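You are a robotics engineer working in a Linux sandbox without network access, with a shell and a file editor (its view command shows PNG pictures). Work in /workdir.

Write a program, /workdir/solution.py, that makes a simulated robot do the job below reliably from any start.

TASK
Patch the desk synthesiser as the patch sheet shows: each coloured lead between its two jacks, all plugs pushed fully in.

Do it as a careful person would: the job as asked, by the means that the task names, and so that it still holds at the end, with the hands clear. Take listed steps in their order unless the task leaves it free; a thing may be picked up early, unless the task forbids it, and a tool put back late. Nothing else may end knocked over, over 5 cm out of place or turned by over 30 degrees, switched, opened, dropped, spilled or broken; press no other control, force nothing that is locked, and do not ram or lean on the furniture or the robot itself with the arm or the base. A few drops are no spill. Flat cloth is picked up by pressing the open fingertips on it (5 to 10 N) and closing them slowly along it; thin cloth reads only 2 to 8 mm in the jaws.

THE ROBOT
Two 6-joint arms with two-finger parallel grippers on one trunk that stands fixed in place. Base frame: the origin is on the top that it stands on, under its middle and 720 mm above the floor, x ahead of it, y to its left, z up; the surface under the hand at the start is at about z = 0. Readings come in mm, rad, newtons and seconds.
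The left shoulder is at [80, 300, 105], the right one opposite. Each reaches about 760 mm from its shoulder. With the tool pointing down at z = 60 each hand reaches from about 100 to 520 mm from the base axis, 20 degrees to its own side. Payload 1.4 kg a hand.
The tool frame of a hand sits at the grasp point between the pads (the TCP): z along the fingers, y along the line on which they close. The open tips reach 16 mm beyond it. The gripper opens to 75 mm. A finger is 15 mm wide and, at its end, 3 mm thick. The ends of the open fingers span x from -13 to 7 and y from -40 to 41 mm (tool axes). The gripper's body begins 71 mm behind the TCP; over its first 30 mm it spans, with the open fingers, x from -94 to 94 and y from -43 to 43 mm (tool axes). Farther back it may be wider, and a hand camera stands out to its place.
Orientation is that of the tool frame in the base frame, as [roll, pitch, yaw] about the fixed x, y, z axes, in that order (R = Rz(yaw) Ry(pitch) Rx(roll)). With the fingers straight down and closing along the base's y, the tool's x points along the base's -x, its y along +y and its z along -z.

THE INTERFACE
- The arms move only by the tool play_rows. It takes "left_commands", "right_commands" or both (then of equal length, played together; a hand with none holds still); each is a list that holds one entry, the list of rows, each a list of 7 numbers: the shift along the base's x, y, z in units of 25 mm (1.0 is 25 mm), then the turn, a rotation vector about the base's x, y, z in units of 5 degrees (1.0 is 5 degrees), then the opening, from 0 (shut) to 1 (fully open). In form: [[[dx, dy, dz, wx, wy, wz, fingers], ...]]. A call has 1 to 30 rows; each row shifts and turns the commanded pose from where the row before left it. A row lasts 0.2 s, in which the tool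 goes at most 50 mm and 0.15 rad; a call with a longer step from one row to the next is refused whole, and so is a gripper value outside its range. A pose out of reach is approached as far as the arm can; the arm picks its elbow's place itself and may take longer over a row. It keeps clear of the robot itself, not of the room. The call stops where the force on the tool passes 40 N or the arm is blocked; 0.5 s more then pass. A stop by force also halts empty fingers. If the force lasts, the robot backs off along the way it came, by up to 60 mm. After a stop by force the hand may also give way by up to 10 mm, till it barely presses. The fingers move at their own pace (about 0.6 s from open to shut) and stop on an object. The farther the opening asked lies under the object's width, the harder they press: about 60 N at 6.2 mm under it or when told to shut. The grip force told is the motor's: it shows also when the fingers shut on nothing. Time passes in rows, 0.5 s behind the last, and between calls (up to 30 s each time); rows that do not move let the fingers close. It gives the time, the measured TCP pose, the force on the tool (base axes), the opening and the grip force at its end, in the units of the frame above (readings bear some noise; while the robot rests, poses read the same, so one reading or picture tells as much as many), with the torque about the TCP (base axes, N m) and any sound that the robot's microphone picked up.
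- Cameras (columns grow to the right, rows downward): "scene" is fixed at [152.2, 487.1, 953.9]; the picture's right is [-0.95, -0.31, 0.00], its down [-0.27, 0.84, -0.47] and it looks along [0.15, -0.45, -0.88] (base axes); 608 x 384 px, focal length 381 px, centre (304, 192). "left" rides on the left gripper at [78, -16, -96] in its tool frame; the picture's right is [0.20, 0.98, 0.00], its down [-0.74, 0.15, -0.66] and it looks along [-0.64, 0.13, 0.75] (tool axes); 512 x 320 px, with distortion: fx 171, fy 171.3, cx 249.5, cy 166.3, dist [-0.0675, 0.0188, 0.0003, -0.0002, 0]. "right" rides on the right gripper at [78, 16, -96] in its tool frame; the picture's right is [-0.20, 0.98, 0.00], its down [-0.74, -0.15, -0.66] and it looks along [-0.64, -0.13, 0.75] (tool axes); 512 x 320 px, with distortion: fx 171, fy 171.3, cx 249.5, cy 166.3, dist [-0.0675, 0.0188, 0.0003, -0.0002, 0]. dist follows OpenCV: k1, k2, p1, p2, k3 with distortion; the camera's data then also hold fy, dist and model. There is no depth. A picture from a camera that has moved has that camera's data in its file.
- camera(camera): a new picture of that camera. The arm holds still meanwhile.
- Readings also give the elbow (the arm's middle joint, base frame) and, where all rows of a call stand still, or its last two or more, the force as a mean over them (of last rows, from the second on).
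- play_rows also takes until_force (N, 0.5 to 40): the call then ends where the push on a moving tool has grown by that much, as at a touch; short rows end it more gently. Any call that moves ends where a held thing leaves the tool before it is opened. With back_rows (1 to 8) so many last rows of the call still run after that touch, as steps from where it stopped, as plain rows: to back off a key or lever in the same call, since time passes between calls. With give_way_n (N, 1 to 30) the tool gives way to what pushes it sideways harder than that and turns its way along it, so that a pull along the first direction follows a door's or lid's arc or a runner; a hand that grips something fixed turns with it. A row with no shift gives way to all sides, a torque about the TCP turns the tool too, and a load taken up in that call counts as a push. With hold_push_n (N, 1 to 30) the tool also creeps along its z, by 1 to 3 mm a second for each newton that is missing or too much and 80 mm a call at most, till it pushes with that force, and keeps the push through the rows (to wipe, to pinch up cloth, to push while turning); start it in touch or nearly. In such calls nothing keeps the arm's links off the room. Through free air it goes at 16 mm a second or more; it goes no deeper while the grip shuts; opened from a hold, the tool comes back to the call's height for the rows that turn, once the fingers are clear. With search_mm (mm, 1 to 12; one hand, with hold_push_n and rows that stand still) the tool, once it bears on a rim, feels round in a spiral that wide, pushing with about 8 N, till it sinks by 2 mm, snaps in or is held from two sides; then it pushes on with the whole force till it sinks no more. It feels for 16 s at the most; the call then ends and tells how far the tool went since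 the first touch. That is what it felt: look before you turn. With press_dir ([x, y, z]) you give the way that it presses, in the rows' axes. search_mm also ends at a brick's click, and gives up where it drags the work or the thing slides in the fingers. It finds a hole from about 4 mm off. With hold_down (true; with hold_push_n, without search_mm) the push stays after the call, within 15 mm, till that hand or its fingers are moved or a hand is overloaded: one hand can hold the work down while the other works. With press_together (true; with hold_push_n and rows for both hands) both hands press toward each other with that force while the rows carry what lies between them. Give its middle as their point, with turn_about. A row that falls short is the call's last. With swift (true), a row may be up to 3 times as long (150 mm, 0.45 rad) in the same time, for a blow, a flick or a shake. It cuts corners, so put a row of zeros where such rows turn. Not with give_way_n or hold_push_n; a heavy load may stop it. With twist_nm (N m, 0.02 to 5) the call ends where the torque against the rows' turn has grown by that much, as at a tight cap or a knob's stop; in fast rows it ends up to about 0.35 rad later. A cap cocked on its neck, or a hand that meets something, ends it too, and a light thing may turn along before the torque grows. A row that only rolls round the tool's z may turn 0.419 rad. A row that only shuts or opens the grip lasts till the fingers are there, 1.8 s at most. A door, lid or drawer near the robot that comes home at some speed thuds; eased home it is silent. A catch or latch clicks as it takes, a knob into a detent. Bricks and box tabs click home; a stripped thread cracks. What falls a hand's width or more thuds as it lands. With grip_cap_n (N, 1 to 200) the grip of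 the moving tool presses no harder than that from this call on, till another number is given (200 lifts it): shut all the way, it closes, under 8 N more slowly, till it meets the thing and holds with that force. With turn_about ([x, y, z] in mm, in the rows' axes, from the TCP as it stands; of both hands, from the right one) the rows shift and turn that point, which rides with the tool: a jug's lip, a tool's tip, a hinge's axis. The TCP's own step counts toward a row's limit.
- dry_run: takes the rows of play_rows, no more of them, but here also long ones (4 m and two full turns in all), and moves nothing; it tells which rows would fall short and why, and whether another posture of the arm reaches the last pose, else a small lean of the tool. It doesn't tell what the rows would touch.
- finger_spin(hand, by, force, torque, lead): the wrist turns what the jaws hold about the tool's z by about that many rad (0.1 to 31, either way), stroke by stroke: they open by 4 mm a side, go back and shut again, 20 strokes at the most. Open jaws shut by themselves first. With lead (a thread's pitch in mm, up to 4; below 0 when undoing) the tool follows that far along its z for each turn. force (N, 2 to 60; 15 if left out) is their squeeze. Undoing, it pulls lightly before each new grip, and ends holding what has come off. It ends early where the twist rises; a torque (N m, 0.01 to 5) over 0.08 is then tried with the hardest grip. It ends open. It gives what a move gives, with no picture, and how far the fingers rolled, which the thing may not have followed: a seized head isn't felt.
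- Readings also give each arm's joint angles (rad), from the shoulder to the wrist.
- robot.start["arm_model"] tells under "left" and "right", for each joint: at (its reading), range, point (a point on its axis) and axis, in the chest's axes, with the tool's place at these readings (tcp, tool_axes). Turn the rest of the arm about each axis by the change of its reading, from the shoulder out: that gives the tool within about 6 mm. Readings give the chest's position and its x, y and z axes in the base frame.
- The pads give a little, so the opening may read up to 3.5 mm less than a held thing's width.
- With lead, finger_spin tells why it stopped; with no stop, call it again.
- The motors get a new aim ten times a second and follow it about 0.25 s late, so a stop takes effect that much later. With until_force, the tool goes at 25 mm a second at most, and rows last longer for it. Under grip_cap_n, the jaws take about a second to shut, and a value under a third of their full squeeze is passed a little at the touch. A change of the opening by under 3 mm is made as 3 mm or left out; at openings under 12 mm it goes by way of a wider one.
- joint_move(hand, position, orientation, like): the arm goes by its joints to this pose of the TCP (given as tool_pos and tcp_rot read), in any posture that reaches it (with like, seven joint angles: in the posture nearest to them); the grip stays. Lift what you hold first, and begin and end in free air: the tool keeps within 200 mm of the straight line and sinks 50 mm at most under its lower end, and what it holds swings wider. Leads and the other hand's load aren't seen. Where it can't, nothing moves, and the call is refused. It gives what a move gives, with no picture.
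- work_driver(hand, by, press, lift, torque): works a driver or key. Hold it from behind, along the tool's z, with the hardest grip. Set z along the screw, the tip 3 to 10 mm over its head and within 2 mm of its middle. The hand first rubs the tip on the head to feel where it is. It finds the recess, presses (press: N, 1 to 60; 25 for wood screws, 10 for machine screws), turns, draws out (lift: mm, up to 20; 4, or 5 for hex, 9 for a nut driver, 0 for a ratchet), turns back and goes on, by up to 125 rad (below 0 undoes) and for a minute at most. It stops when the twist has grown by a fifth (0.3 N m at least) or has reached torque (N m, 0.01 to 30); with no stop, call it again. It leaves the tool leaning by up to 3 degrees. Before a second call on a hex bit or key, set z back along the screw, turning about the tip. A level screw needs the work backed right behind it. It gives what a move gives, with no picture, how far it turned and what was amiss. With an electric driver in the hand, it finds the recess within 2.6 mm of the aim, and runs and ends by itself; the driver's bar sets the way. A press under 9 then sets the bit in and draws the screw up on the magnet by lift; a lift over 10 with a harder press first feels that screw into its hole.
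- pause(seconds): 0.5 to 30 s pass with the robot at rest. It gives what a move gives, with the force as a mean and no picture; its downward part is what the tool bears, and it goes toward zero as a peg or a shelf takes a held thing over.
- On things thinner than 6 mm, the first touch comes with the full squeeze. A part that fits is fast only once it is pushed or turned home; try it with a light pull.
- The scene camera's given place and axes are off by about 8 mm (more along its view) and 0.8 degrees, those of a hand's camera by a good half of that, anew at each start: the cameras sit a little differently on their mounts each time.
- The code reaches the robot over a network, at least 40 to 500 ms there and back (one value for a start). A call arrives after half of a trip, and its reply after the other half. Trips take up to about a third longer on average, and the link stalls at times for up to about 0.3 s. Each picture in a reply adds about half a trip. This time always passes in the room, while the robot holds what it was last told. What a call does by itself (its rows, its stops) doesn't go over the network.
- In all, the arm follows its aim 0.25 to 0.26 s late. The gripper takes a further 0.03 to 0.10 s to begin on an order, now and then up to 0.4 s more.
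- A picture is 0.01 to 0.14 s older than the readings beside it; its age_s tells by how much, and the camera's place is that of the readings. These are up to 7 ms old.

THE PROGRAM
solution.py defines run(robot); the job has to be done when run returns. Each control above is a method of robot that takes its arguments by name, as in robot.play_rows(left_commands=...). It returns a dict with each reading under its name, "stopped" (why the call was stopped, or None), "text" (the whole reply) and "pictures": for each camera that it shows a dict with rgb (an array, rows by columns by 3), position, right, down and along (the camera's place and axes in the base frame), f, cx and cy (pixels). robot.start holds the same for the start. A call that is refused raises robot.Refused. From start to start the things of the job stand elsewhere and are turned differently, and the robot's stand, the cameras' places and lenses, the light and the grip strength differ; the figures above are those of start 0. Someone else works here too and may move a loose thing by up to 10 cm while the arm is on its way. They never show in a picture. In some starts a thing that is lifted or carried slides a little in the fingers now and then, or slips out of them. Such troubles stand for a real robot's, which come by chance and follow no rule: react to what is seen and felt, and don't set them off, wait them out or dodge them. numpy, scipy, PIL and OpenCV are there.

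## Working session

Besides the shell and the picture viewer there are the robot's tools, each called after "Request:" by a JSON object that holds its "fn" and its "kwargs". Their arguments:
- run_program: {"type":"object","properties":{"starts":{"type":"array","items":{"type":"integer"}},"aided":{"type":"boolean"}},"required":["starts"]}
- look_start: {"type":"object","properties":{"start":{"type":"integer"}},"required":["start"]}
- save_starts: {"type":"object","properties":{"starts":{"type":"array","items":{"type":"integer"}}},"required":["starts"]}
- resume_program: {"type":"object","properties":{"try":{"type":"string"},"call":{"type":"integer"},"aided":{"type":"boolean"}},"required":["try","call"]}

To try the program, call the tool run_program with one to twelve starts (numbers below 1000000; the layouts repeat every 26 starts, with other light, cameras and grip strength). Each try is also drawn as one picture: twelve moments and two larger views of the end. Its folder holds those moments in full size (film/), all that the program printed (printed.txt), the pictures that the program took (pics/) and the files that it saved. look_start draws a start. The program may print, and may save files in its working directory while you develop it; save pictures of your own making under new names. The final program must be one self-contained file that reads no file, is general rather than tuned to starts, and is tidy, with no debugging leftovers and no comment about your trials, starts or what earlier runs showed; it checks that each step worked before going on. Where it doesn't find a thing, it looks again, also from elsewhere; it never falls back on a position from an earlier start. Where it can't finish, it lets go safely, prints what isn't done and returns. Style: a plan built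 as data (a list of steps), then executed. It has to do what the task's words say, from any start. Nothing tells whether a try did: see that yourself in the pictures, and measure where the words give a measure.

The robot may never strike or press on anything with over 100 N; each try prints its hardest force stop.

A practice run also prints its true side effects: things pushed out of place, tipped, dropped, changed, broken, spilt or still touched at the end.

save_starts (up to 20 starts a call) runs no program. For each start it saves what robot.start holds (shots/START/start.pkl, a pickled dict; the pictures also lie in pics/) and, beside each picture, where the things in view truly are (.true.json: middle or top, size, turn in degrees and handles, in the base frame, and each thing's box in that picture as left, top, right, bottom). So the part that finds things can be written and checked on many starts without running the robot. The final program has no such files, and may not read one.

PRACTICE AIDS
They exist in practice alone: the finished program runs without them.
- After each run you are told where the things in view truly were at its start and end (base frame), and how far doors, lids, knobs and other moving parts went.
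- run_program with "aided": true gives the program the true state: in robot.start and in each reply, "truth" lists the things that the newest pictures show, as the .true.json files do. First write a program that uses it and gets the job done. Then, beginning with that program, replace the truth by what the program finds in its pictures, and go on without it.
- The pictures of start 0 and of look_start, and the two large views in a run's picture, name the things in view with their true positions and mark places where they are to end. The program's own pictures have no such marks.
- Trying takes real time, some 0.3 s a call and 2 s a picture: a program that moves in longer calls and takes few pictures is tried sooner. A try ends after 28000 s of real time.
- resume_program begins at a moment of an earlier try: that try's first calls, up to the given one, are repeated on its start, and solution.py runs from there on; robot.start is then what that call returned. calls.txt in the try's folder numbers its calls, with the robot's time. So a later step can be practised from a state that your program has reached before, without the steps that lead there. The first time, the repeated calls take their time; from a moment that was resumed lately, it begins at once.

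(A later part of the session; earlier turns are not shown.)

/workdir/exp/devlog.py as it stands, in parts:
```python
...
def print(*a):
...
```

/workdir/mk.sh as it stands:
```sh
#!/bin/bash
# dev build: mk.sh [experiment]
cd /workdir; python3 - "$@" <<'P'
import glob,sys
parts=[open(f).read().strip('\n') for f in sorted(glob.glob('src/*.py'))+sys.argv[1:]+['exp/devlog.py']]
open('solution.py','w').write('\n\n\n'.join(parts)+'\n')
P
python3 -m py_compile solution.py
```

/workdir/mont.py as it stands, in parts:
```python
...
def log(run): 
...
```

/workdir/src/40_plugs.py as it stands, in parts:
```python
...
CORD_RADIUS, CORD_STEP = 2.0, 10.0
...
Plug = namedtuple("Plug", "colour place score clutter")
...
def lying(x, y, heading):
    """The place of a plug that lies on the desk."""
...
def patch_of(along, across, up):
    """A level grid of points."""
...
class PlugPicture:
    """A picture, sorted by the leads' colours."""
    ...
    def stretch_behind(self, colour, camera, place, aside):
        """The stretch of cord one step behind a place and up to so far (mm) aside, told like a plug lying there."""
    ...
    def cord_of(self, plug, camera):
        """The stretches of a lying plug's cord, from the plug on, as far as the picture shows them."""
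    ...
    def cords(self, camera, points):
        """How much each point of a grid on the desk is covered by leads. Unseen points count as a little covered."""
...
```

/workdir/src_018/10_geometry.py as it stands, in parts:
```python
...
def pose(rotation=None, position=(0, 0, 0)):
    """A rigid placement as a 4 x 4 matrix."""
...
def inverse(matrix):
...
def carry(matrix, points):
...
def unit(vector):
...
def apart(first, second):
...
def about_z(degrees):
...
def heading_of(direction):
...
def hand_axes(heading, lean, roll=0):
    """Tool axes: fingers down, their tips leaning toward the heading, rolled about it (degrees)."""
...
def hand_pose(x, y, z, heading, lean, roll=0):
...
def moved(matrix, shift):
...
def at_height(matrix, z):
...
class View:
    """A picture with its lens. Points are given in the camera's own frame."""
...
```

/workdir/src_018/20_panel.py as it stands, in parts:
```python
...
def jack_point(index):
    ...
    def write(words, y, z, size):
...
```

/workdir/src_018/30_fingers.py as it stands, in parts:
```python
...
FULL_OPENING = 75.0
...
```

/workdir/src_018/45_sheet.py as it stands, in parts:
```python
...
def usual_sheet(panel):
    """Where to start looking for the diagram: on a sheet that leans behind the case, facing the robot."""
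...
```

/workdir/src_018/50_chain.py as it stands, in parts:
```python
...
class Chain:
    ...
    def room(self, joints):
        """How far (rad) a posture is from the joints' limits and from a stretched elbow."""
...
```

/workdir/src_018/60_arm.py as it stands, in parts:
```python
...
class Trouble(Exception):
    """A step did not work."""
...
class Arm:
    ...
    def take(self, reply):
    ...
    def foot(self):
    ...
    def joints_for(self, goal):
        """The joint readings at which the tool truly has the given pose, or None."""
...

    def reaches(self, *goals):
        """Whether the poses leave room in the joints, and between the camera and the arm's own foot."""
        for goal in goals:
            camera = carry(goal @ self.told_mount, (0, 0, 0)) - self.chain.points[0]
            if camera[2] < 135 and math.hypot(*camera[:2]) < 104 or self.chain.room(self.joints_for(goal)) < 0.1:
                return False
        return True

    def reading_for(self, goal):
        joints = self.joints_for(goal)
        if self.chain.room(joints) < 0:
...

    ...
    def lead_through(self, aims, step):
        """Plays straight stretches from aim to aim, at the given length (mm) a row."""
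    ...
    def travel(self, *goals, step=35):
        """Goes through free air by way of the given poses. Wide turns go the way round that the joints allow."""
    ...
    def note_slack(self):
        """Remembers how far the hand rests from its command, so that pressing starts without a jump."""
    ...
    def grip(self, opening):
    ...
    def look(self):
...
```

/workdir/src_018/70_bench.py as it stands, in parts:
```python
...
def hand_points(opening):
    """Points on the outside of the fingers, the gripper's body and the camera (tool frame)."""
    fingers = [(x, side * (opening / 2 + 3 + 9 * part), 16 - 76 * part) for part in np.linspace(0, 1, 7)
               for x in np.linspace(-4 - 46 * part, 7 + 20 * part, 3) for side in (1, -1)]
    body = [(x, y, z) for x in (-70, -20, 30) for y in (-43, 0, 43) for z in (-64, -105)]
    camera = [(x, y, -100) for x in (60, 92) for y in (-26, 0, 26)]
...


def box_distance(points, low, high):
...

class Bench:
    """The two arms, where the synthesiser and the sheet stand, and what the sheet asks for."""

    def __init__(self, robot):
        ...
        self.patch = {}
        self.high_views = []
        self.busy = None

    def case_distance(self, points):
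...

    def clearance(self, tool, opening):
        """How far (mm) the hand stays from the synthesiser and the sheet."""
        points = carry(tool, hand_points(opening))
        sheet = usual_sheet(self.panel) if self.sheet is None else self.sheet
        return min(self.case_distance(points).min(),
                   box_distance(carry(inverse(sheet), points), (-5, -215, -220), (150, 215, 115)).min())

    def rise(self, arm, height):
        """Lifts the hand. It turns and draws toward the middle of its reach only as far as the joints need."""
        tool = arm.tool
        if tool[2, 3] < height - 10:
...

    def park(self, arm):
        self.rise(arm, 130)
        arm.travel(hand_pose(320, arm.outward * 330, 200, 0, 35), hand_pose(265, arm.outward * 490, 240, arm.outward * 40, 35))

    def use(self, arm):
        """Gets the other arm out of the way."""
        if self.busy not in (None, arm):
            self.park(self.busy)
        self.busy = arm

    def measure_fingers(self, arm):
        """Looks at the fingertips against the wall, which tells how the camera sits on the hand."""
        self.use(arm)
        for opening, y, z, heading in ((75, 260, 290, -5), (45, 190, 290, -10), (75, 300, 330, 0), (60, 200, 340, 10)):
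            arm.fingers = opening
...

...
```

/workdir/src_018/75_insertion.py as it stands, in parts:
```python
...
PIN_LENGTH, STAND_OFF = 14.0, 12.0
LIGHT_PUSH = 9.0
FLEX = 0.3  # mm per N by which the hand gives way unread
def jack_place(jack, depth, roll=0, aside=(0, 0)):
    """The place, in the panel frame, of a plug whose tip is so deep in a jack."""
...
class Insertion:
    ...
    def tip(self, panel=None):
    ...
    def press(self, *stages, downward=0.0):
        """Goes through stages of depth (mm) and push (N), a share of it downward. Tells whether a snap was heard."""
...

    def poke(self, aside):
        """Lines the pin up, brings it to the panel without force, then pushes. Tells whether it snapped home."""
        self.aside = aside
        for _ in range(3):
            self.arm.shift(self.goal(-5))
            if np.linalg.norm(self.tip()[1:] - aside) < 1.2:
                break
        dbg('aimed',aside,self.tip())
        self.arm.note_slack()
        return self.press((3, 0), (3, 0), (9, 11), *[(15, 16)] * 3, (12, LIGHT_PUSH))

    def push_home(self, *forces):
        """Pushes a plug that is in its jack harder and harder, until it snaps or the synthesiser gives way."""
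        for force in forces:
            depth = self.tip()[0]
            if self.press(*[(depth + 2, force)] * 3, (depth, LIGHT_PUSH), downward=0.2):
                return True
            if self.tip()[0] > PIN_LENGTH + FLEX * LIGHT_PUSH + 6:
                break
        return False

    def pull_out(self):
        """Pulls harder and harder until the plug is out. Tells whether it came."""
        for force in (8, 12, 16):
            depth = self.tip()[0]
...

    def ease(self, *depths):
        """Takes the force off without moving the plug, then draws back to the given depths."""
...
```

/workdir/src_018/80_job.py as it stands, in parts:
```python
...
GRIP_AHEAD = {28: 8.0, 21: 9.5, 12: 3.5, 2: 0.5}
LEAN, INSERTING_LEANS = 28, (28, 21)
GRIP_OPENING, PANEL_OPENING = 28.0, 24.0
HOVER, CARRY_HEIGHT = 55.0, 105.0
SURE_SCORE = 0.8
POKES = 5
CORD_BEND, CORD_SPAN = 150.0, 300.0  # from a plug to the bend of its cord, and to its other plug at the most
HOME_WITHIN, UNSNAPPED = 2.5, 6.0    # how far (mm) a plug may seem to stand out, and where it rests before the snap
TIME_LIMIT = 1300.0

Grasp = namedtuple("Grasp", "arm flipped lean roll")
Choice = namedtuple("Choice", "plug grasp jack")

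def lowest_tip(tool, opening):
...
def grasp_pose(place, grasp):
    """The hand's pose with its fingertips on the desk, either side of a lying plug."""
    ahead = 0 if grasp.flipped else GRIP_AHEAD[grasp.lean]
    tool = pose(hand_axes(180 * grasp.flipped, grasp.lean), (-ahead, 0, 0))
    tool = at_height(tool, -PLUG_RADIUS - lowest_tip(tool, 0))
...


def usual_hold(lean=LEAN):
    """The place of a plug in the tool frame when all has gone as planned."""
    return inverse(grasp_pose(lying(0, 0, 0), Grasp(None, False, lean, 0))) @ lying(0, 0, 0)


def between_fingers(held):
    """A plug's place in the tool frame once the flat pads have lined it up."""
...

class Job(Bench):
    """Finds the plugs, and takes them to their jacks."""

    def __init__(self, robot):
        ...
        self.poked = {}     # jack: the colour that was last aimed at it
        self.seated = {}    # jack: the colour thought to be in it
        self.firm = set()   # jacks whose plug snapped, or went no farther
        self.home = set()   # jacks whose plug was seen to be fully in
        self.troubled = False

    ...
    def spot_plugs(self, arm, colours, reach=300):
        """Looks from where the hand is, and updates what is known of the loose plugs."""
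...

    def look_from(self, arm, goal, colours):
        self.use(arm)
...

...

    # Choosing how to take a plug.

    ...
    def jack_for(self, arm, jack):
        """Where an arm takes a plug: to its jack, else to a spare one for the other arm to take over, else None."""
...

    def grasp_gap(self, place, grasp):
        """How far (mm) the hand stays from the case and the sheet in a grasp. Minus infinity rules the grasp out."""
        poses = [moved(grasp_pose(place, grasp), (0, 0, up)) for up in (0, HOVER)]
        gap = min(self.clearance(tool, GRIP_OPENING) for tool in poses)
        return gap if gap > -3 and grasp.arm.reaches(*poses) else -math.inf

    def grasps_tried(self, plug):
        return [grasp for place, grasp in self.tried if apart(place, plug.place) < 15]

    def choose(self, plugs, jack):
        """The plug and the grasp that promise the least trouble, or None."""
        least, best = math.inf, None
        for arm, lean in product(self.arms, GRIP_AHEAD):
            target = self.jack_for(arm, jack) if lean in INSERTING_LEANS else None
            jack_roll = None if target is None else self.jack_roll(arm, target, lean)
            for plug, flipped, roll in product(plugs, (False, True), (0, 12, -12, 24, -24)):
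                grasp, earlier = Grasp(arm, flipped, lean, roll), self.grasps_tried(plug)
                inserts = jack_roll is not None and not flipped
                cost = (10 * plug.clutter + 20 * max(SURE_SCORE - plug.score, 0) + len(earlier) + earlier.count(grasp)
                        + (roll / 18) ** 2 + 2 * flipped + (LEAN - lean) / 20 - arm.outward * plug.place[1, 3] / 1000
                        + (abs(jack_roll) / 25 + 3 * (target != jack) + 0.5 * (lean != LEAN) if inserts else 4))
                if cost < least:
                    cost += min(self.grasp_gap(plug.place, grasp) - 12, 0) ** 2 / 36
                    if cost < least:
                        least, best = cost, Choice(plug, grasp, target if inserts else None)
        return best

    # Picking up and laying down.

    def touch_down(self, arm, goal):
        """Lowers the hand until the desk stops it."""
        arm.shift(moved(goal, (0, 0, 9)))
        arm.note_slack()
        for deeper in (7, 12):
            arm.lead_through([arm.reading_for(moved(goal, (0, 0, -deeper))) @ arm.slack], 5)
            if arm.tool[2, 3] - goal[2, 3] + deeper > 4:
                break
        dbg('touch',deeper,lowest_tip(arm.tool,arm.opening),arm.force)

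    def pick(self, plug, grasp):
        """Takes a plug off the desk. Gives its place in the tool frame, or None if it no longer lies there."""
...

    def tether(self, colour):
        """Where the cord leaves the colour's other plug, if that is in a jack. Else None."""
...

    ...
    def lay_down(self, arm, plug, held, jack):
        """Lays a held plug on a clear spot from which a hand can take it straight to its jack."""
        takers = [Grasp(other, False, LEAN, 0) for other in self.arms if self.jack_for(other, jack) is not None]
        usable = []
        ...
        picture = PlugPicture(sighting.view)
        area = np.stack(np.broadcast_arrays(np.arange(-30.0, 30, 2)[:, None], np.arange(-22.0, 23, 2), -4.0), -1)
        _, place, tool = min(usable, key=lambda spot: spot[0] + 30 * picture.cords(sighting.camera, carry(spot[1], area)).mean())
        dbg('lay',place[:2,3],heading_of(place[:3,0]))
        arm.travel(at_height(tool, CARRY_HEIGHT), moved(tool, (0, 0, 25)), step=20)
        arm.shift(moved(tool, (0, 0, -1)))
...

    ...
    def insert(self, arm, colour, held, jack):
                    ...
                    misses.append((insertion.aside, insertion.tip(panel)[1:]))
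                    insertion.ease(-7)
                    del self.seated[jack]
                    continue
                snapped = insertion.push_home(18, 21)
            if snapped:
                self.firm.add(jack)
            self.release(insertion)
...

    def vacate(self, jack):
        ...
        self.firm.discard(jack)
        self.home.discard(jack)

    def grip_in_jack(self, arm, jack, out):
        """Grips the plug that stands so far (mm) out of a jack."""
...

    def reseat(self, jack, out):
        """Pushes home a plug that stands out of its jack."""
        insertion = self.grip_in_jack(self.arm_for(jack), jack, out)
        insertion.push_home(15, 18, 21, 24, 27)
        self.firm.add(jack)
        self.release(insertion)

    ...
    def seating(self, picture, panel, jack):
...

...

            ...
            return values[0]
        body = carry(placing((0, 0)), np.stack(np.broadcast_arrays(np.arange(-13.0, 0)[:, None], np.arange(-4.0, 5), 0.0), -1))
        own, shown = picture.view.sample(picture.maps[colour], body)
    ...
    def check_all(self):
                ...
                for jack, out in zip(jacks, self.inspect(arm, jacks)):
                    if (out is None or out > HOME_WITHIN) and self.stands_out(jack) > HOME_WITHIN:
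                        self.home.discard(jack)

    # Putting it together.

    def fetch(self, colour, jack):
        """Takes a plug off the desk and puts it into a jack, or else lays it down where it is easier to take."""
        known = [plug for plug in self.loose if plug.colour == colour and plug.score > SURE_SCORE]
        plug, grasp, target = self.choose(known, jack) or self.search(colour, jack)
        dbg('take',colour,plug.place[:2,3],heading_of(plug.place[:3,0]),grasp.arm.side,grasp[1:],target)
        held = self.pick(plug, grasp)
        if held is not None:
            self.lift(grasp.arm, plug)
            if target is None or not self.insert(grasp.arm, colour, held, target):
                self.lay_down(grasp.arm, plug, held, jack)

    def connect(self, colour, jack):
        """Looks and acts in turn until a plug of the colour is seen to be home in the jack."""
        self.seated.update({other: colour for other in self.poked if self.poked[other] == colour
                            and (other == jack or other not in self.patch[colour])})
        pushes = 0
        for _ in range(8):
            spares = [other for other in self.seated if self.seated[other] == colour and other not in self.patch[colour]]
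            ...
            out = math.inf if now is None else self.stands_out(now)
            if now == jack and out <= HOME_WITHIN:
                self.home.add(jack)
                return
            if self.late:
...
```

View /workdir/tmp/a.png

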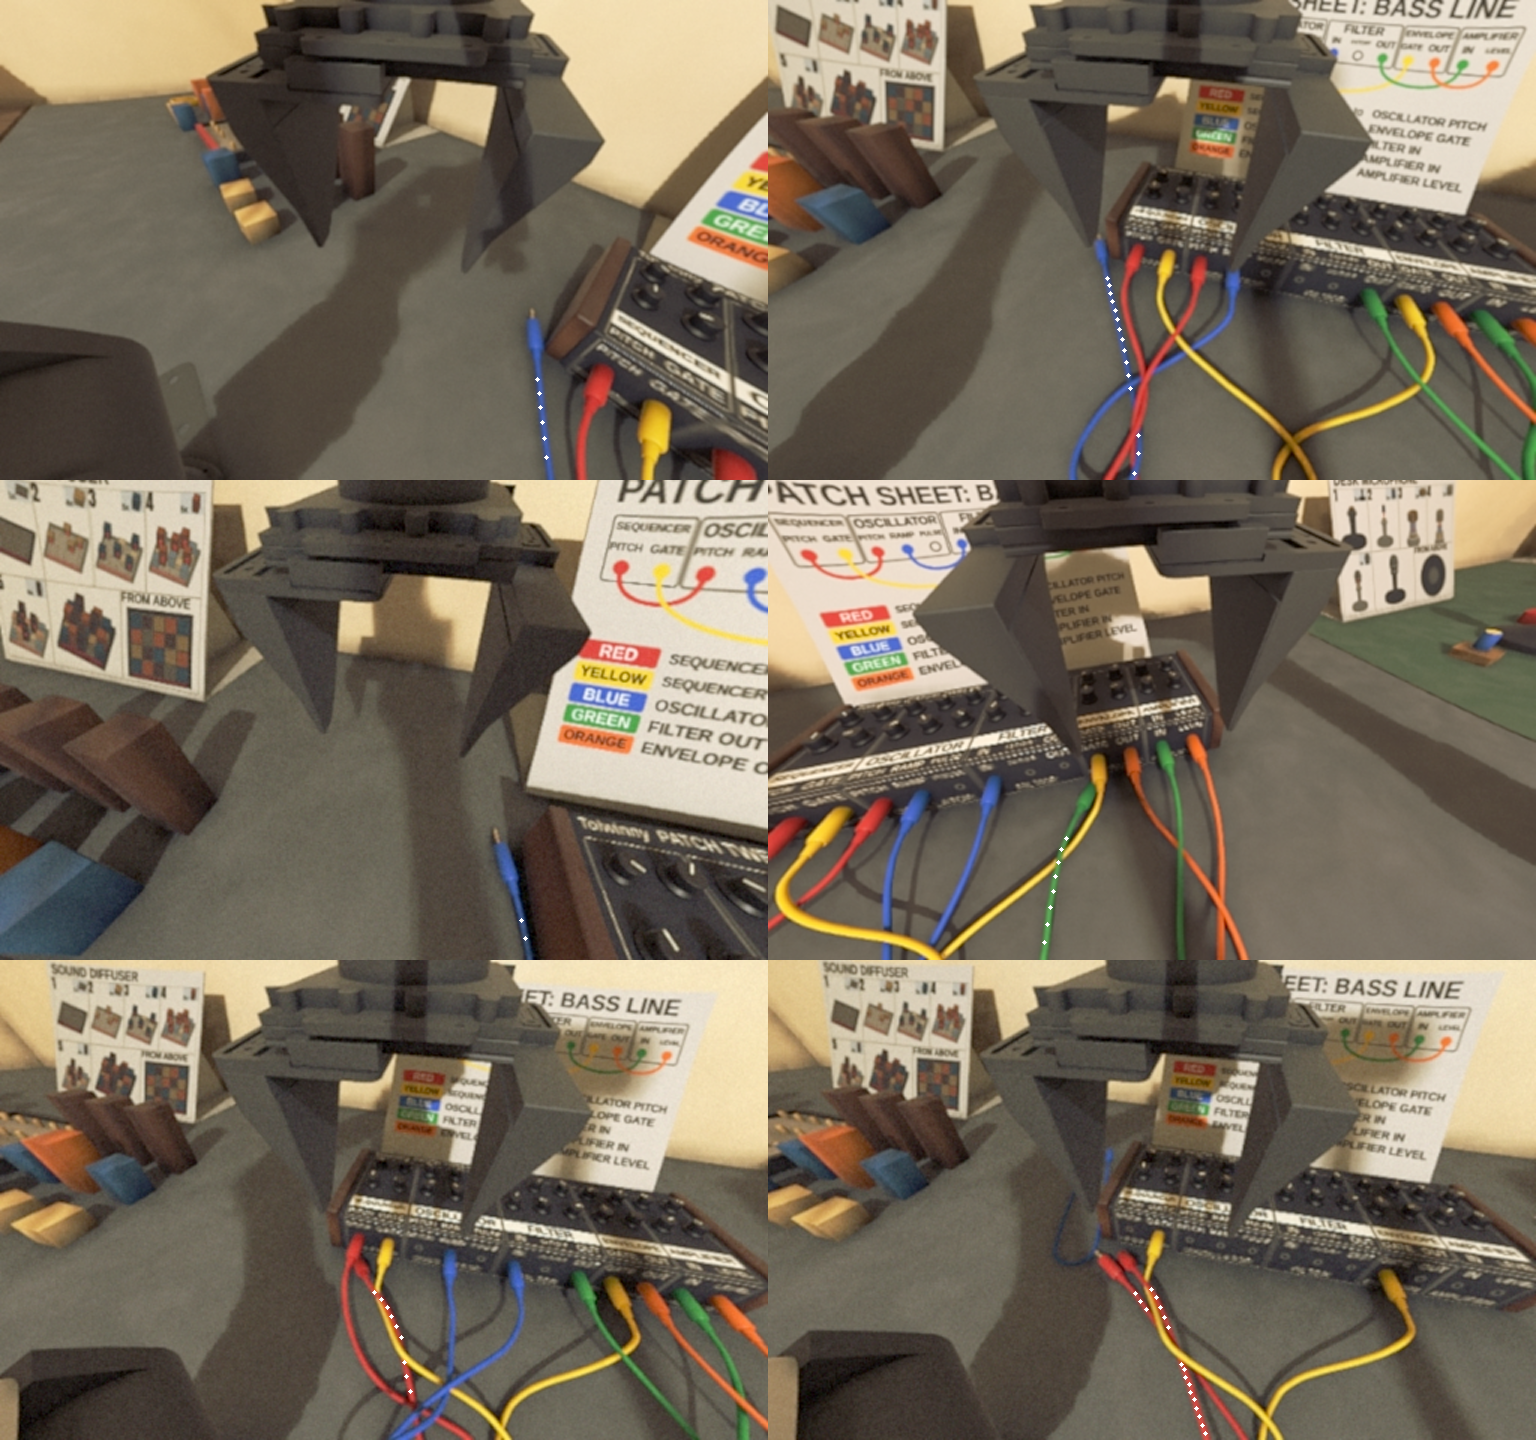

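```bash
cd /workdir; cat > ed.py <<'E'
def sub(path,old,new,count=1):
    s=open(path).read(); assert old in s,(path,old[:60]); open(path,'w').write(s.replace(old,new,count))
def between(path,start,end,new):
    s=open(path).read(); i=s.index(start); j=s.index(end,i) if end else len(s); open(path,'w').write(s[:i]+new+s[j:])
B,I,J,P,A,R='src/70_bench.py','src/75_insertion.py','src/80_job.py','src/40_plugs.py','src/60_arm.py','src/90_run.py'
E
python3 - <<'E'
from ed import *
sub(B,'''"""Points on the outside of the fingers, the gripper's body and the camera (tool frame)."""''','''"""Points on and between the fingers, on the gripper's body and on the camera (tool frame)."""''')
sub(B,"for side in (1, -1)]\n    body","for side in (1, 0, -1)]\n    body")
sub(B,'''        self.high_views = []
''','''        self.seated = {}    # jack: the colour thought to be in it
        self.high_views = []
''')
between(B,'    def clearance(','    def rise(','''    def clearance(self, tool, opening):
        """How far (mm) the hand stays from the synthesiser, the plugs in it and the sheet."""
        points = carry(tool, hand_points(opening))
        sheet = usual_sheet(self.panel) if self.sheet is None else self.sheet
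        gaps = [self.case_distance(points), box_distance(carry(inverse(sheet), points), (-5, -215, -220), (150, 215, 115))]
        gaps += [box_distance(carry(inverse(self.panel), points) - jack_point(jack), (-35, -5, -50), (0, 5, 6))
                 for jack in self.seated]
        return float(np.min(gaps))

''')
between(B,'    def park(','    def measure_fingers(','''    def park(self, arm):
        """Swings an arm aside, so far that the other hand has room beside its foot."""
        if apart(arm.tool, way_aside(arm)[-1]) > 40:
            self.rise(arm, 130)
            arm.travel(*way_aside(arm))

    def use(self, arm):
        """Gets the other arm out of the way, and this one out of its parking place."""
        self.park(next(other for other in self.arms if other is not arm))
        if apart(arm.tool, way_aside(arm)[-1]) < 40:
            arm.travel(*way_aside(arm)[-2::-1])
        self.busy = arm

''')
sub(B,'''class Bench:''','''def way_aside(arm):
    return [hand_pose(x, arm.outward * y, z, arm.outward * heading, 35)
            for x, y, z, heading in ((320, 330, 200, 0), (280, 470, 260, 40), (170, 550, 300, 70))]


class Bench:''')

sub(I,'LIGHT_PUSH = 9.0','LIGHT_PUSH, LAST_PUSH = 9.0, 13.0')
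between(I,'    def poke(','    def pull_out(','''    def poke(self, aside):
        """Steers the pin to the panel in short steps, then pushes. Tells whether it snapped home."""
        self.aside = aside
        for depth in (-9, -6, -3, 0.5, 1.5, 1.5):
            if depth < 1 or np.linalg.norm(self.tip()[1:] - aside) > 1.2:
                self.arm.shift(self.goal(depth))
                dbg('aimed',depth,aside,self.tip())
        self.arm.note_slack()
        return self.press((4, 2), (9, 11), *[(15, 16)] * 3, (12, LIGHT_PUSH))

    def push(self, force):
        depth = self.tip()[0]
        return self.press(*[(depth + 2, force)] * 3, (depth, LIGHT_PUSH), downward=0.2)

    def push_home(self, *forces, snapped=False):
        """Pushes harder and harder until the plug snaps or the synthesiser gives way; after a snap, on to the stop."""
        for force in forces:
            if not snapped and self.tip()[0] < PIN_LENGTH + FLEX * LIGHT_PUSH + 6:
                snapped = self.push(force)
        if snapped:
            self.push(LAST_PUSH)
        return snapped

''')

sub(J,'''HOME_WITHIN, UNSNAPPED = 2.5, 6.0    # how far (mm) a plug may seem to stand out, and where it rests before the snap
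TIME_LIMIT = 1300.0''','''CORD_REACH = 420.0                   # from a plug in its jack, along the slack cord, to the other plug at the most
HOME_WITHIN, UNSNAPPED = 2.0, 6.0    # how far (mm) a plug may seem to stand out, and where it rests before the snap
AWKWARD = 7.0                        # the cost of a grasp from which on it may be better to drag the plug by its cord
TIME_LIMIT = 1800.0''')
sub(J,'''Choice = namedtuple("Choice", "plug grasp jack")''','''Choice = namedtuple("Choice", "cost plug grasp jack")
Drag = namedtuple("Drag", "cost stretch grasp shift end")''')
sub(J,'''        self.seated = {}    # jack: the colour thought to be in it
''','')
sub(J,'''        self.home = set()   # jacks whose plug was seen to be fully in''','''        self.home = {}      # jack: how far its plug seemed to stand out when it was found to be fully in''')
sub(J,'''class Job(Bench):''','''def alike(plug, other):
    return apart(plug.place, other.place) < 15 and plug.place[:3, 0] @ other.place[:3, 0] > 0.9


def trailing(place, held_at, shift):
    """Where a lying plug comes to rest when a point of its cord is dragged along the desk."""
    point, span = place[:3, 3], math.dist(place[:3, 3], held_at)
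    for hand in held_at + np.outer(np.linspace(0, 1, 9), shift):
        point = hand + min(span, math.dist(point, hand)) * unit(point - hand)
    return lying(*point[:2], heading_of(point - held_at - shift))


class Job(Bench):''')
between(J,'    def look_from(','    # Choosing how','''    def viewpoints_near(self, place):
        return sorted(self.viewpoints(), key=lambda view: apart(view[1] @ pose(None, (-20, 0, 100)), place))

    def visit(self, arm, goal):
        self.use(arm)
        self.rise(arm, CARRY_HEIGHT)
        arm.fingers = FULL_OPENING
        arm.travel(goal)

    def survey(self):
        """Looks over the desk until both plugs of every colour are known."""
        viewpoints = list(self.viewpoints())
        per_arm = [[view for view in viewpoints if view[0] is arm] for arm in self.arms[::-1]]
        for arm, goal in [view for start in (0, 2) for views in per_arm for view in views[start:start + 2]]:
            if all(sum(plug.colour == colour for plug in self.loose) == 2 for colour in self.patch):
                return
            self.visit(arm, goal)
            self.spot_plugs(arm, self.patch)

    def promising(self, plugs, colour):
        return [plug for plug in plugs
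                if plug.colour == colour and plug.score > SURE_SCORE and len(self.grasps_tried(plug)) < 3]

    def search(self, colour, jack):
        """Looks for loose plugs of the colour, first where one was last seen. Views that agree make one surer."""
        hints = [plug.place for plug in self.loose if plug.colour == colour] or [self.panel @ jack_place(jack, -60)]
        seen = []
        for arm, goal in self.viewpoints_near(hints[0]):
            self.visit(arm, goal)
            seen += [plug._replace(score=plug.score + 0.06 * sum(alike(plug, other) for other in seen))
                     for plug in self.spot_plugs(arm, [colour])]
            if self.promising(seen, colour):
                return self.promising(seen, colour)
        if not seen:
            raise Trouble(f"no {colour} plug was found")
        return seen

''')
between(J,'    def grasp_gap(','    def tether(','''    def grasp_gap(self, place, grasp):
        """How far (mm) the hand stays from other things in a grasp. Minus infinity rules the grasp out."""
        poses = [moved(grasp_pose(place, grasp), (0, 0, up)) for up in (0, HOVER)]
        gap = min(self.clearance(tool, GRIP_OPENING) for tool in poses)
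        return gap if gap > 3 and grasp.arm.reaches(*poses) else -math.inf

    def grasps_tried(self, plug):
        return [grasp for place, grasp in self.tried if apart(place, plug.place) < 15]

    def choose(self, plugs, jack, limit=math.inf):
        """The plug and the grasp that promise the least trouble.

        The plug nearer to the case goes first, since the cord would drag it against the case.
        """
        best = Choice(limit, None, None, None)
        inner = min(plugs, key=lambda plug: self.case_distance(plug.place[:3, 3]))
        for arm, lean in product(self.arms, GRIP_AHEAD):
            target = self.jack_for(arm, jack) if lean in INSERTING_LEANS else None
            jack_roll = None if target is None else self.jack_roll(arm, target, lean)
            for plug, flipped, roll in product(plugs, (False, True), (0, 12, -12, 24, -24)):
                grasp, earlier = Grasp(arm, flipped, lean, roll), self.grasps_tried(plug)
                inserts = jack_roll is not None and not flipped
                cost = (10 * plug.clutter + 20 * max(SURE_SCORE - plug.score, 0) + 2 * len(earlier) + earlier.count(grasp)
                        + 0.6 * (plug is not inner) + (roll / 18) ** 2 + 2 * flipped + (LEAN - lean) / 20
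                        - arm.outward * plug.place[1, 3] / 1000
                        + (abs(jack_roll) / 25 + 3 * (target != jack) + 0.5 * (lean != LEAN) if inserts else 4))
                if cost < best.cost:
                    cost += min(self.grasp_gap(plug.place, grasp) - 12, 0) ** 2 / 36
                    if cost < best.cost:
                        best = Choice(cost, plug, grasp, target if inserts else None)
        return best

    # Picking up and laying down.

    def hover(self, place, grasp):
        """Brings the open hand above a place, ready for a grasp."""
        arm, goal = grasp.arm, moved(grasp_pose(place, grasp), (0, 0, HOVER))
        self.tried.append((place, grasp))
        self.use(arm)
        self.rise(arm, CARRY_HEIGHT)
        arm.fingers = GRIP_OPENING
        arm.travel(*[each for each in (at_height(goal, CARRY_HEIGHT), goal) if arm.reaches(each)])

    def touch_down(self, arm, goal):
        """Lowers the hand until the desk stops it."""
        arm.shift(moved(goal, (0, 0, 9)))
        if arm.tool[2, 3] - goal[2, 3] < 22:
            arm.note_slack()
            for deeper in (7, 12):
                arm.lead_through([arm.reading_for(moved(goal, (0, 0, -deeper))) @ arm.slack], 5)
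                if arm.tool[2, 3] - goal[2, 3] + deeper > 4:
                    break
        dbg('touch',lowest_tip(arm.tool,arm.opening),arm.force)
        if lowest_tip(arm.tool, arm.opening) > 8:
            raise Trouble(f"something is in the {arm.side} fingers' way")

    def close_on(self, place, grasp):
        """Sets the fingertips on the desk either side of a place and closes them. Gives the desk's height there."""
        arm, goal = grasp.arm, grasp_pose(place, grasp)
        self.touch_down(arm, goal)
        if np.any(np.abs((arm.tool[:3, 3] - goal[:3, 3]) @ place[:3, :2]) > (3, 4)):
            arm.shift(moved(arm.tool, (0, 0, 10)))
            self.touch_down(arm, goal)
        desk = np.clip(lowest_tip(arm.tool, arm.opening), -2, 2)
        dbg('down',(arm.tool[:3, 3] - goal[:3, 3]) @ place[:3, :3],desk)
        if abs(grasp.roll) > 15:  # the lower fingertip leaves the desk as it closes
            arm.grip(17)
            arm.lead_through([moved(arm.aim, (0, 0, -4))], 5)
        arm.grip(0)
        return desk

    def forget(self, plug):
        """Drops a plug from those known to lie on the desk. The lead's other plug may have moved with it."""
        self.loose = [other._replace(score=0) if other.colour == plug.colour else other for other in self.loose
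                      if other.colour != plug.colour or apart(other.place, plug.place) > 15]

    def pick(self, plug, grasp):
        """Takes a plug off the desk. Gives its place in the tool frame, or None if it doesn't lie as thought."""
        arm = grasp.arm
        self.hover(plug.place, grasp)
        near = next((other for other in self.spot_plugs(arm, [plug.colour], 130) if alike(plug, other)), None)
        if near is None:
            self.loose = [other for other in self.loose if apart(other.place, plug.place) > 15]
        if near is None or self.grasp_gap(near.place, grasp) < 0:
            return None
        sight = near.place[:3, 3] - (arm.tool @ arm.mount)[:3, 3]
        height = self.close_on(near.place, grasp) + 1  # the closing pads lift the plug a little
        self.forget(near)
        if not arm.holds_plug:
            raise Trouble(f"the fingers closed to {arm.opening} mm, not on the {plug.colour} plug")
        return between_fingers(inverse(arm.tool) @ moved(near.place, sight * height / sight[2]))

    def plan_drag(self, plug, jack, picture, camera, limit):
        """Where to grip a plug's cord and which way to drag it, so that the plug ends where it is easy to take."""
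        grips = []
        for stretch, arm, flipped, lean in product(picture.cord_of(plug, camera), self.arms, (False, True), GRIP_AHEAD):
            grasp = Grasp(arm, flipped, lean, 0)
            cost = (8 * stretch.clutter + apart(stretch.place, plug.place) / 80 + lean / 30 + len(self.grasps_tried(stretch))
                    + min(self.grasp_gap(stretch.place, grasp) - 12, 0) ** 2 / 36)
            grips.append((cost, stretch, grasp))
        best, tether = Drag(limit, None, None, None, None), self.tether(plug.colour)
        for arm in self.arms:
            cost, stretch, grasp = min((grip for grip in grips if grip[2].arm is arm), key=lambda grip: grip[0],
                                       default=(math.inf, None, None))
            for length, turn in product((50, 85, 120), (0, 30, -30, 60, -60, 90, -90) * (cost < limit)):
                shift = -length * about_z(turn) @ stretch.place[:3, 0]
                tool, end = moved(grasp_pose(stretch.place, grasp), shift), trailing(plug.place, stretch.place[:3, 3], shift)
                if (apart(end, plug.place) < 30 or self.clearance(tool, GRIP_OPENING) < 10
                        or tether is not None and math.dist(tool[:3, 3], tether) + apart(tool, end) > CORD_REACH
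                        or not arm.reaches(tool, moved(tool, (0, 0, HOVER)))):
                    continue
                extra = cost + 1 + length / 100 + abs(turn) / 90 + max(60 - self.case_distance(end[:3, 3]), 0) / 20
                clutter = picture.cords(camera, carry(end, PLUG_ROOM)).mean()
                choice = self.choose([Plug(plug.colour, end, 1, clutter)], jack, best.cost - extra)
                if choice.plug:
                    best = Drag(choice.cost + extra, stretch, grasp, shift, end)
        return best

    def drag(self, plug, jack, limit):
        """Drags an awkward plug into the open by its cord, if that costs less than the limit. Tells whether it did."""
        self.tried.append((plug.place, None))
        for arm, goal in self.viewpoints_near(plug.place @ pose(None, (-80, 0, 0)))[:4]:
            self.visit(arm, goal)
            sighting = arm.look()
            _, stretch, grasp, shift, end = self.plan_drag(plug, jack, PlugPicture(sighting.view), sighting.camera, limit)
            if stretch:
                break
        else:
            return False
        arm = grasp.arm
        dbg('drag',plug.colour,stretch.place[:2,3],heading_of(stretch.place[:3,0]),arm.side,grasp[1:],shift,end[:2,3],heading_of(end[:3,0]))
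        self.hover(stretch.place, grasp)
        sighting = arm.look()
        stretch = PlugPicture(sighting.view).stretch_behind(plug.colour, sighting.camera,
                                                            stretch.place @ pose(None, (CORD_STEP, 0, 0)), 10)
        if stretch.score < 0.5 or self.grasp_gap(stretch.place, grasp) < 0:
            raise Trouble(f"the {plug.colour} cord doesn't lie as thought")
        self.close_on(stretch.place, grasp)
        dbg('cord held',arm.opening)
        start = moved(arm.tool, (0, 0, 12))
        arm.travel(start, moved(start, shift), step=12)
        arm.grip(GRIP_OPENING)
        arm.travel(moved(start, shift + (0, 0, HOVER - 12)), step=15)
        self.forget(plug)
        self.loose.insert(0, Plug(plug.colour, end, 0, 0))
        return True

''')
sub(J,'''        area = np.stack(np.broadcast_arrays(np.arange(-30.0, 30, 2)[:, None], np.arange(-22.0, 23, 2), -4.0), -1)
        _, place, tool = min(usable, key=lambda spot: spot[0] + 30 * picture.cords(sighting.camera, carry(spot[1], area)).mean())
''','''        _, place, tool = min(usable, key=lambda spot: spot[0]
                             + 30 * picture.cords(sighting.camera, carry(spot[1], PLUG_ROOM)).mean())
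''')
sub(J,'''POKES = 5
''','''POKES = 5
PLUG_ROOM = patch_of(range(-30, 30, 2), range(-22, 23, 2), -4)  # the part of the desk that a plug and the fingers need
''')
sub(J,'''                    insertion.ease(-7)
                    del self.seated[jack]
                    continue
                snapped = insertion.push_home(18, 21)
            if snapped:
''','''                    insertion.ease(-11)
                    del self.seated[jack]
                    continue
            if insertion.push_home(18, 21, snapped=snapped):
''')
sub(J,"        self.home.discard(jack)\n\n    def grip_in","        self.home.pop(jack, None)\n\n    def grip_in")
sub(J,'''    def reseat(self, jack, out):
        """Pushes home a plug that stands out of its jack."""
        insertion = self.grip_in_jack(self.arm_for(jack), jack, out)
        insertion.push_home(15, 18, 21, 24, 27)
''','''    def reseat(self, jack, out):
        """Pushes home a plug that stands out of its jack. One that is past the snap needs less force."""
        insertion = self.grip_in_jack(self.arm_for(jack), jack, out)
        insertion.push_home(*(15, 18, 21, 24)[:1 if jack in self.firm and out < UNSNAPPED - 1.5 else 4])
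''')
sub(J,'''np.stack(np.broadcast_arrays(np.arange(-13.0, 0)[:, None], np.arange(-4.0, 5), 0.0), -1))''','''patch_of(range(-13, 0), range(-4, 5), 0))''')
sub(J,'''                    if (out is None or out > HOME_WITHIN) and self.stands_out(jack) > HOME_WITHIN:
                        self.home.discard(jack)
''','''                    allowed = max(HOME_WITHIN, self.home[jack] + 0.7)
                    if (out is None or out > allowed) and self.stands_out(jack) > allowed:
                        del self.home[jack]
''')
between(J,'    def fetch(','    def connect(','''    def fetch(self, colour, jack):
        """Takes a plug off the desk and puts it into a jack, or else moves it to where it is easier to take."""
        plugs = self.promising(self.loose, colour) or self.search(colour, jack)
        cost, plug, grasp, target = self.choose(plugs, jack)
        clearest = max(plugs, key=lambda plug: plug.score - 0.05 * len(self.grasps_tried(plug)))
        if cost > AWKWARD and self.drag(plug or clearest, jack, cost):
            return
        if plug is None:
            raise Trouble(f"no hand can take the {colour} plug")
        dbg('take',colour,plug.place[:2,3],heading_of(plug.place[:3,0]),grasp.arm.side,grasp[1:],cost,target)
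        held = self.pick(plug, grasp)
        if held is not None:
            self.lift(grasp.arm, plug)
            if target is None or not self.insert(grasp.arm, colour, held, target):
                self.lay_down(grasp.arm, plug, held, jack)

''')
sub(J,'''            if now == jack and out <= HOME_WITHIN:
                self.home.add(jack)
''','''            if now == jack and out <= HOME_WITHIN + min(pushes, 1):
                self.home[jack] = out
''')
E
./mk.sh; cat > exp/dragt.py <<'E'
import sys,time,re; sys.path.insert(0,'/workdir')
from lib import *
def dbg(*a): print(*a)
class R: pass
for a in sys.argv[1:]:
    run,i,c,jack,seated=a.split(':'); L=log(run); n,k,r=L[int(i)]; nt=dict(r['notes'])['plugs']
    rb=R(); rb.start=L[0][2]; job=Job(rb)
    p=[float(x) for x in [l for l in open(f'/workdir/runs/{run}/dbg.txt') if ' cal ' in l][-1].rsplit('[',1)[1].strip(']\n').split()]
    job.panel=pose(about_z(p[5]),p[:3]); job.patch={'red':[0,2],'yellow':[1,8],'blue':[3,5],'green':[7,10],'orange':[9,11]}
    job.seated={j:next(c for c in job.patch if j in job.patch[c]) for j in map(int,seated.split(','))}
    pp=PlugPicture(View(r['pictures'][k['camera']]))
    plug=next(Plug(*p) for p in nt['found'] if p[0][0]==c)
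    t=time.time(); ch=job.choose([plug],int(jack)); t1=time.time()
    d=job.plan_drag(plug,int(jack),pp,nt['camera'],ch.cost)
    f=lambda pl:'(%d,%d,%d)'%(*pl[:2,3],heading_of(pl[:3,0]))
    print(a,f(plug.place),'pick %.1f'%ch.cost,ch.grasp and (ch.grasp.arm.side,ch.grasp[1:]),'%.1fs %.1fs'%(t1-t,time.time()-t1),'drag %.1f'%d.cost,d.stretch and (f(d.stretch.place),d.grasp.arm.side,d.grasp[1:],np.round(d.shift),f(d.end)))
E
python3 exp/dragt.py 018_start22:70:b:5:3 018_start22:76:b:5:3 018_start22:494:b:5:0,1,2,3 018_start22:492:b:5:0,1,2,3 018_start7:340:b:5:1,3 018_start10:529:g:7:5,8,9,10 018_start7:541:r:2:0,1,3,5 018_start7:229:r:2:1,8
```

```text
018_start22:70:b:5:3 (348,234,31) pick inf None 0.1s 2.2s drag 4.5 ('(289,196,31)', 'right', (False, 28, 0), array([-102.,  -63.,    0.]), '(246,170,31)')
018_start22:76:b:5:3 (349,233,32) pick inf None 0.1s 2.1s drag 4.6 ('(289,195,32)', 'right', (False, 28, 0), array([-101.,  -64.,    0.]), '(247,169,32)')
018_start22:494:b:5:0,1,2,3 (332,231,31) pick inf None 0.2s 1.7s drag 4.6 ('(256,183,31)', 'right', (False, 21, 0), array([-102.,  -63.,    0.]), '(230,167,31)')
018_start22:492:b:5:0,1,2,3 (331,229,33) pick inf None 0.1s 2.0s drag 8.0 ('(179,133,25)', 'right', (False, 12, 0), array([-76., -37.,   0.]), '(258,186,29)')
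018_start7:340:b:5:1,3 (377,343,15) pick inf None 0.1s 0.0s drag inf None
018_start10:529:g:7:5,8,9,10 (315,48,-35) pick inf None 0.1s 2.6s drag 3.9 ('(235,88,-19)', 'right', (False, 2, 0), array([-118.,  -22.,    0.]), '(206,66,0)')
018_start7:541:r:2:0,1,3,5 (254,279,48) pick inf None 0.2s 2.1s drag 6.8 ('(208,227,40)', 'right', (False, 28, 0), array([-38., -32.,   0.]), '(219,244,44)')Traceback (most recent call last):
  File "/workdir/exp/dragt.py", line 14, in <module>
    d=job.plan_drag(plug,int(jack),pp,nt['camera'],ch.cost)
  File "/workdir/src/80_job.py", line 272, in plan_drag
    for length, turn in product((50, 85, 120), (0, 30, -30, 60, -60, 90, -90) * (cost < limit)):
                                               ~~~~~~~~~~~~~~~~~~~~~~~~~~~~~~~^~~~~~~~~~~~~~~~
TypeError: can't multiply sequence by non-int of type 'numpy.bool'
```

```bash
cd /workdir; python3 - <<'E'
from ed import *
sub(J,'Grasp = namedtuple("Grasp", "arm flipped lean roll")','Grasp = namedtuple("Grasp", "arm flipped lean roll askew", defaults=(0, 0))')
sub(J,'hand_axes(180 * grasp.flipped, grasp.lean)','hand_axes(180 * grasp.flipped + grasp.askew, grasp.lean)')
sub(J,'Grasp(None, False, lean, 0)','Grasp(None, False, lean)')
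sub(J,'Grasp(other, False, LEAN, 0)','Grasp(other, False, LEAN)')
between(J,'    def plan_drag(','    def drag(','''    def choose_stretch(self, arm, plug, stretches):
        """The stretch of a plug's cord that an arm grips best, with the grasp."""
        best = Choice(math.inf, None, None, None)
        for stretch, flipped, lean, askew in product(stretches, (False, True), GRIP_AHEAD, (0, 35, -35)):
            grasp = Grasp(arm, flipped, lean, 0, askew)
            cost = (8 * stretch.clutter + apart(stretch.place, plug.place) / 80 + lean / 30 + abs(askew) / 35
                    + len(self.grasps_tried(stretch)))
            if cost < best.cost:
                cost += self.crowding(stretch.place, grasp)
                if cost < best.cost:
                    best = Choice(cost, stretch, grasp, None)
        return best

    def plan_drag(self, plug, jack, picture, camera, limit):
        """Where to grip a plug's cord and which way to drag it, so that the plug ends where it is easy to take."""
        best, tether = Drag(limit, None, None, None, None), self.tether(plug.colour)
        grips = [self.choose_stretch(arm, plug, picture.cord_of(plug, camera)) for arm in self.arms]
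        for (cost, stretch, grasp, _), length, turn in product([grip for grip in grips if grip.cost < limit],
                                                               (50, 85, 120), (0, 30, -30, 60, -60, 90, -90)):
            shift = -length * about_z(turn) @ stretch.place[:3, 0]
            tool = moved(grasp_pose(stretch.place, grasp), shift)
            end = trailing(plug.place, stretch.place[:3, 3], shift)
            slack = tether is None or math.dist(tool[:3, 3], tether) + apart(tool, end) < CORD_REACH
            if (slack and apart(end, plug.place) > 30 and self.clearance(tool, GRIP_OPENING) > 10
                    and grasp.arm.reaches(tool, moved(tool, (0, 0, HOVER)))):
                cost += 1 + length / 100 + abs(turn) / 90 + max(60 - self.case_distance(end[:3, 3]), 0) / 20
                clutter = picture.cords(camera, carry(end, PLUG_ROOM)).mean()
                choice = self.choose([Plug(plug.colour, end, 1, clutter)], jack, best.cost - cost)
                if choice.plug:
                    best = Drag(cost + choice.cost, stretch, grasp, shift, end)
        return best

''')
sub(J,'''    def grasps_tried(''','''    def crowding(self, place, grasp):
        return min(self.grasp_gap(place, grasp) - 12, 0) ** 2 / 36

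    def grasps_tried(''')
sub(J,'cost += min(self.grasp_gap(plug.place, grasp) - 12, 0) ** 2 / 36','cost += self.crowding(plug.place, grasp)')
between(A,'    def reaches(','    def reading_for(','''    def reaches(self, *goals):
        """Whether the poses leave room in the joints, and between the camera and the arm's own foot or the trunk."""
        for goal in goals:
            camera, shoulder = carry(goal @ self.told_mount, (0, 0, 0)), self.chain.points[0]
            at_foot = camera[2] < shoulder[2] + 135 and math.dist(camera[:2], shoulder[:2]) < 104
            if at_foot or math.hypot(*camera[:2]) < 110 or self.chain.room(self.joints_for(goal)) < 0.1:
                return False
        return True

''')
E
./mk.sh; python3 exp/dragt.py 018_start22:70:b:5:3  018_start22:492:b:5:0,1,2,3 018_start10:529:g:7:5,8,9,10 018_start7:541:r:2:0,1,3,5 018_start7:229:r:2:1,8; grep -n "sees.*b0" runs/018_start7/dbg.txt | cut -c1-170 | head; sed -n '/^\[344\]/,/^\[372\]/p' runs/018_start7/dbg.txt | cut -c1-150
```

```text
018_start22:70:b:5:3 (348,234,31) pick inf None 0.1s 1.7s drag 4.5 ('(289,196,31)', 'right', (False, 28, 0, 0), array([-102.,  -63.,    0.]), '(246,170,31)')
018_start22:492:b:5:0,1,2,3 (331,229,33) pick inf None 0.1s 0.9s drag 8.6 ('(179,133,25)', 'right', (False, 12, 0, 0), array([-70.,  48.,   0.]), '(285,214,10)')
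018_start10:529:g:7:5,8,9,10 (315,48,-35) pick inf None 0.1s 1.6s drag 4.0 ('(235,88,-19)', 'right', (False, 2, 0, 0), array([-118.,  -22.,    0.]), '(206,66,0)')
018_start7:541:r:2:0,1,3,5 (254,279,48) pick inf None 0.3s 2.0s drag 6.8 ('(208,227,40)', 'right', (False, 28, 0, 0), array([-38., -32.,   0.]), '(219,244,44)')
018_start7:229:r:2:1,8 (234,292,60) pick 5.8 ('left', (False, 28, -12, 0)) 0.2s 3.2s drag 5.8 None
25:[46] left sees r0.96/0.00(322,480,-1) r0.96/0.00(321,440,-1) b0.95/0.00(420,420,19) b0.83/0.00(435,382,13)
157:[315] left sees b0.95/0.00(420,421,18) b0.93/0.00(435,384,19)
172:[340] left sees b0.95/0.00(377,343,15)
174:[342] left sees b0.93/0.02(378,341,15)
177:[347] left sees b0.95/0.00(377,344,14)
179:[349] left sees b0.96/0.01(378,341,14)
[344] PRINT blue lead into FILTER IN: the left arm was stopped: stopped in row 6 (left hand): the force on the tool passed its limit at 40 N (the read
[344] STEP blue lead into FILTER IN
[347] left sees b0.95/0.00(377,344,14)
[347] take blue [377.64 344.05] 14.72 left (False, 28, -24) 5
[349] left sees b0.96/0.01(378,341,14)
[351] touch 7 0.99 [-4.4  1.   9.2]
[352] down 0.93 0.0 [5.38 1.51 0.9 ] [-0.24 -0.67 -0.05] 0.99
[355] touch 7 1.24 [0.2 2.1 4.8]
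[356] down 0.92 0.0 [1.18 2.41 1.14] [-0.19 -0.82  0.14] 1.24
[364] hold [-0.57  0.32] 0.79 10.1
[367] aimed [0. 0.] [-4.91 -0.61 -0.11]
[368] press [15 16] [13.25  0.41  2.16] [-8.7 -1.2  2.1] snap
[369] press [10.55  0.  ] [ 9.99 -0.86  1.21] [ 0.4  0.1 -0.5] 
[372] seating 5 [-0.03  0.46] 0.93
```

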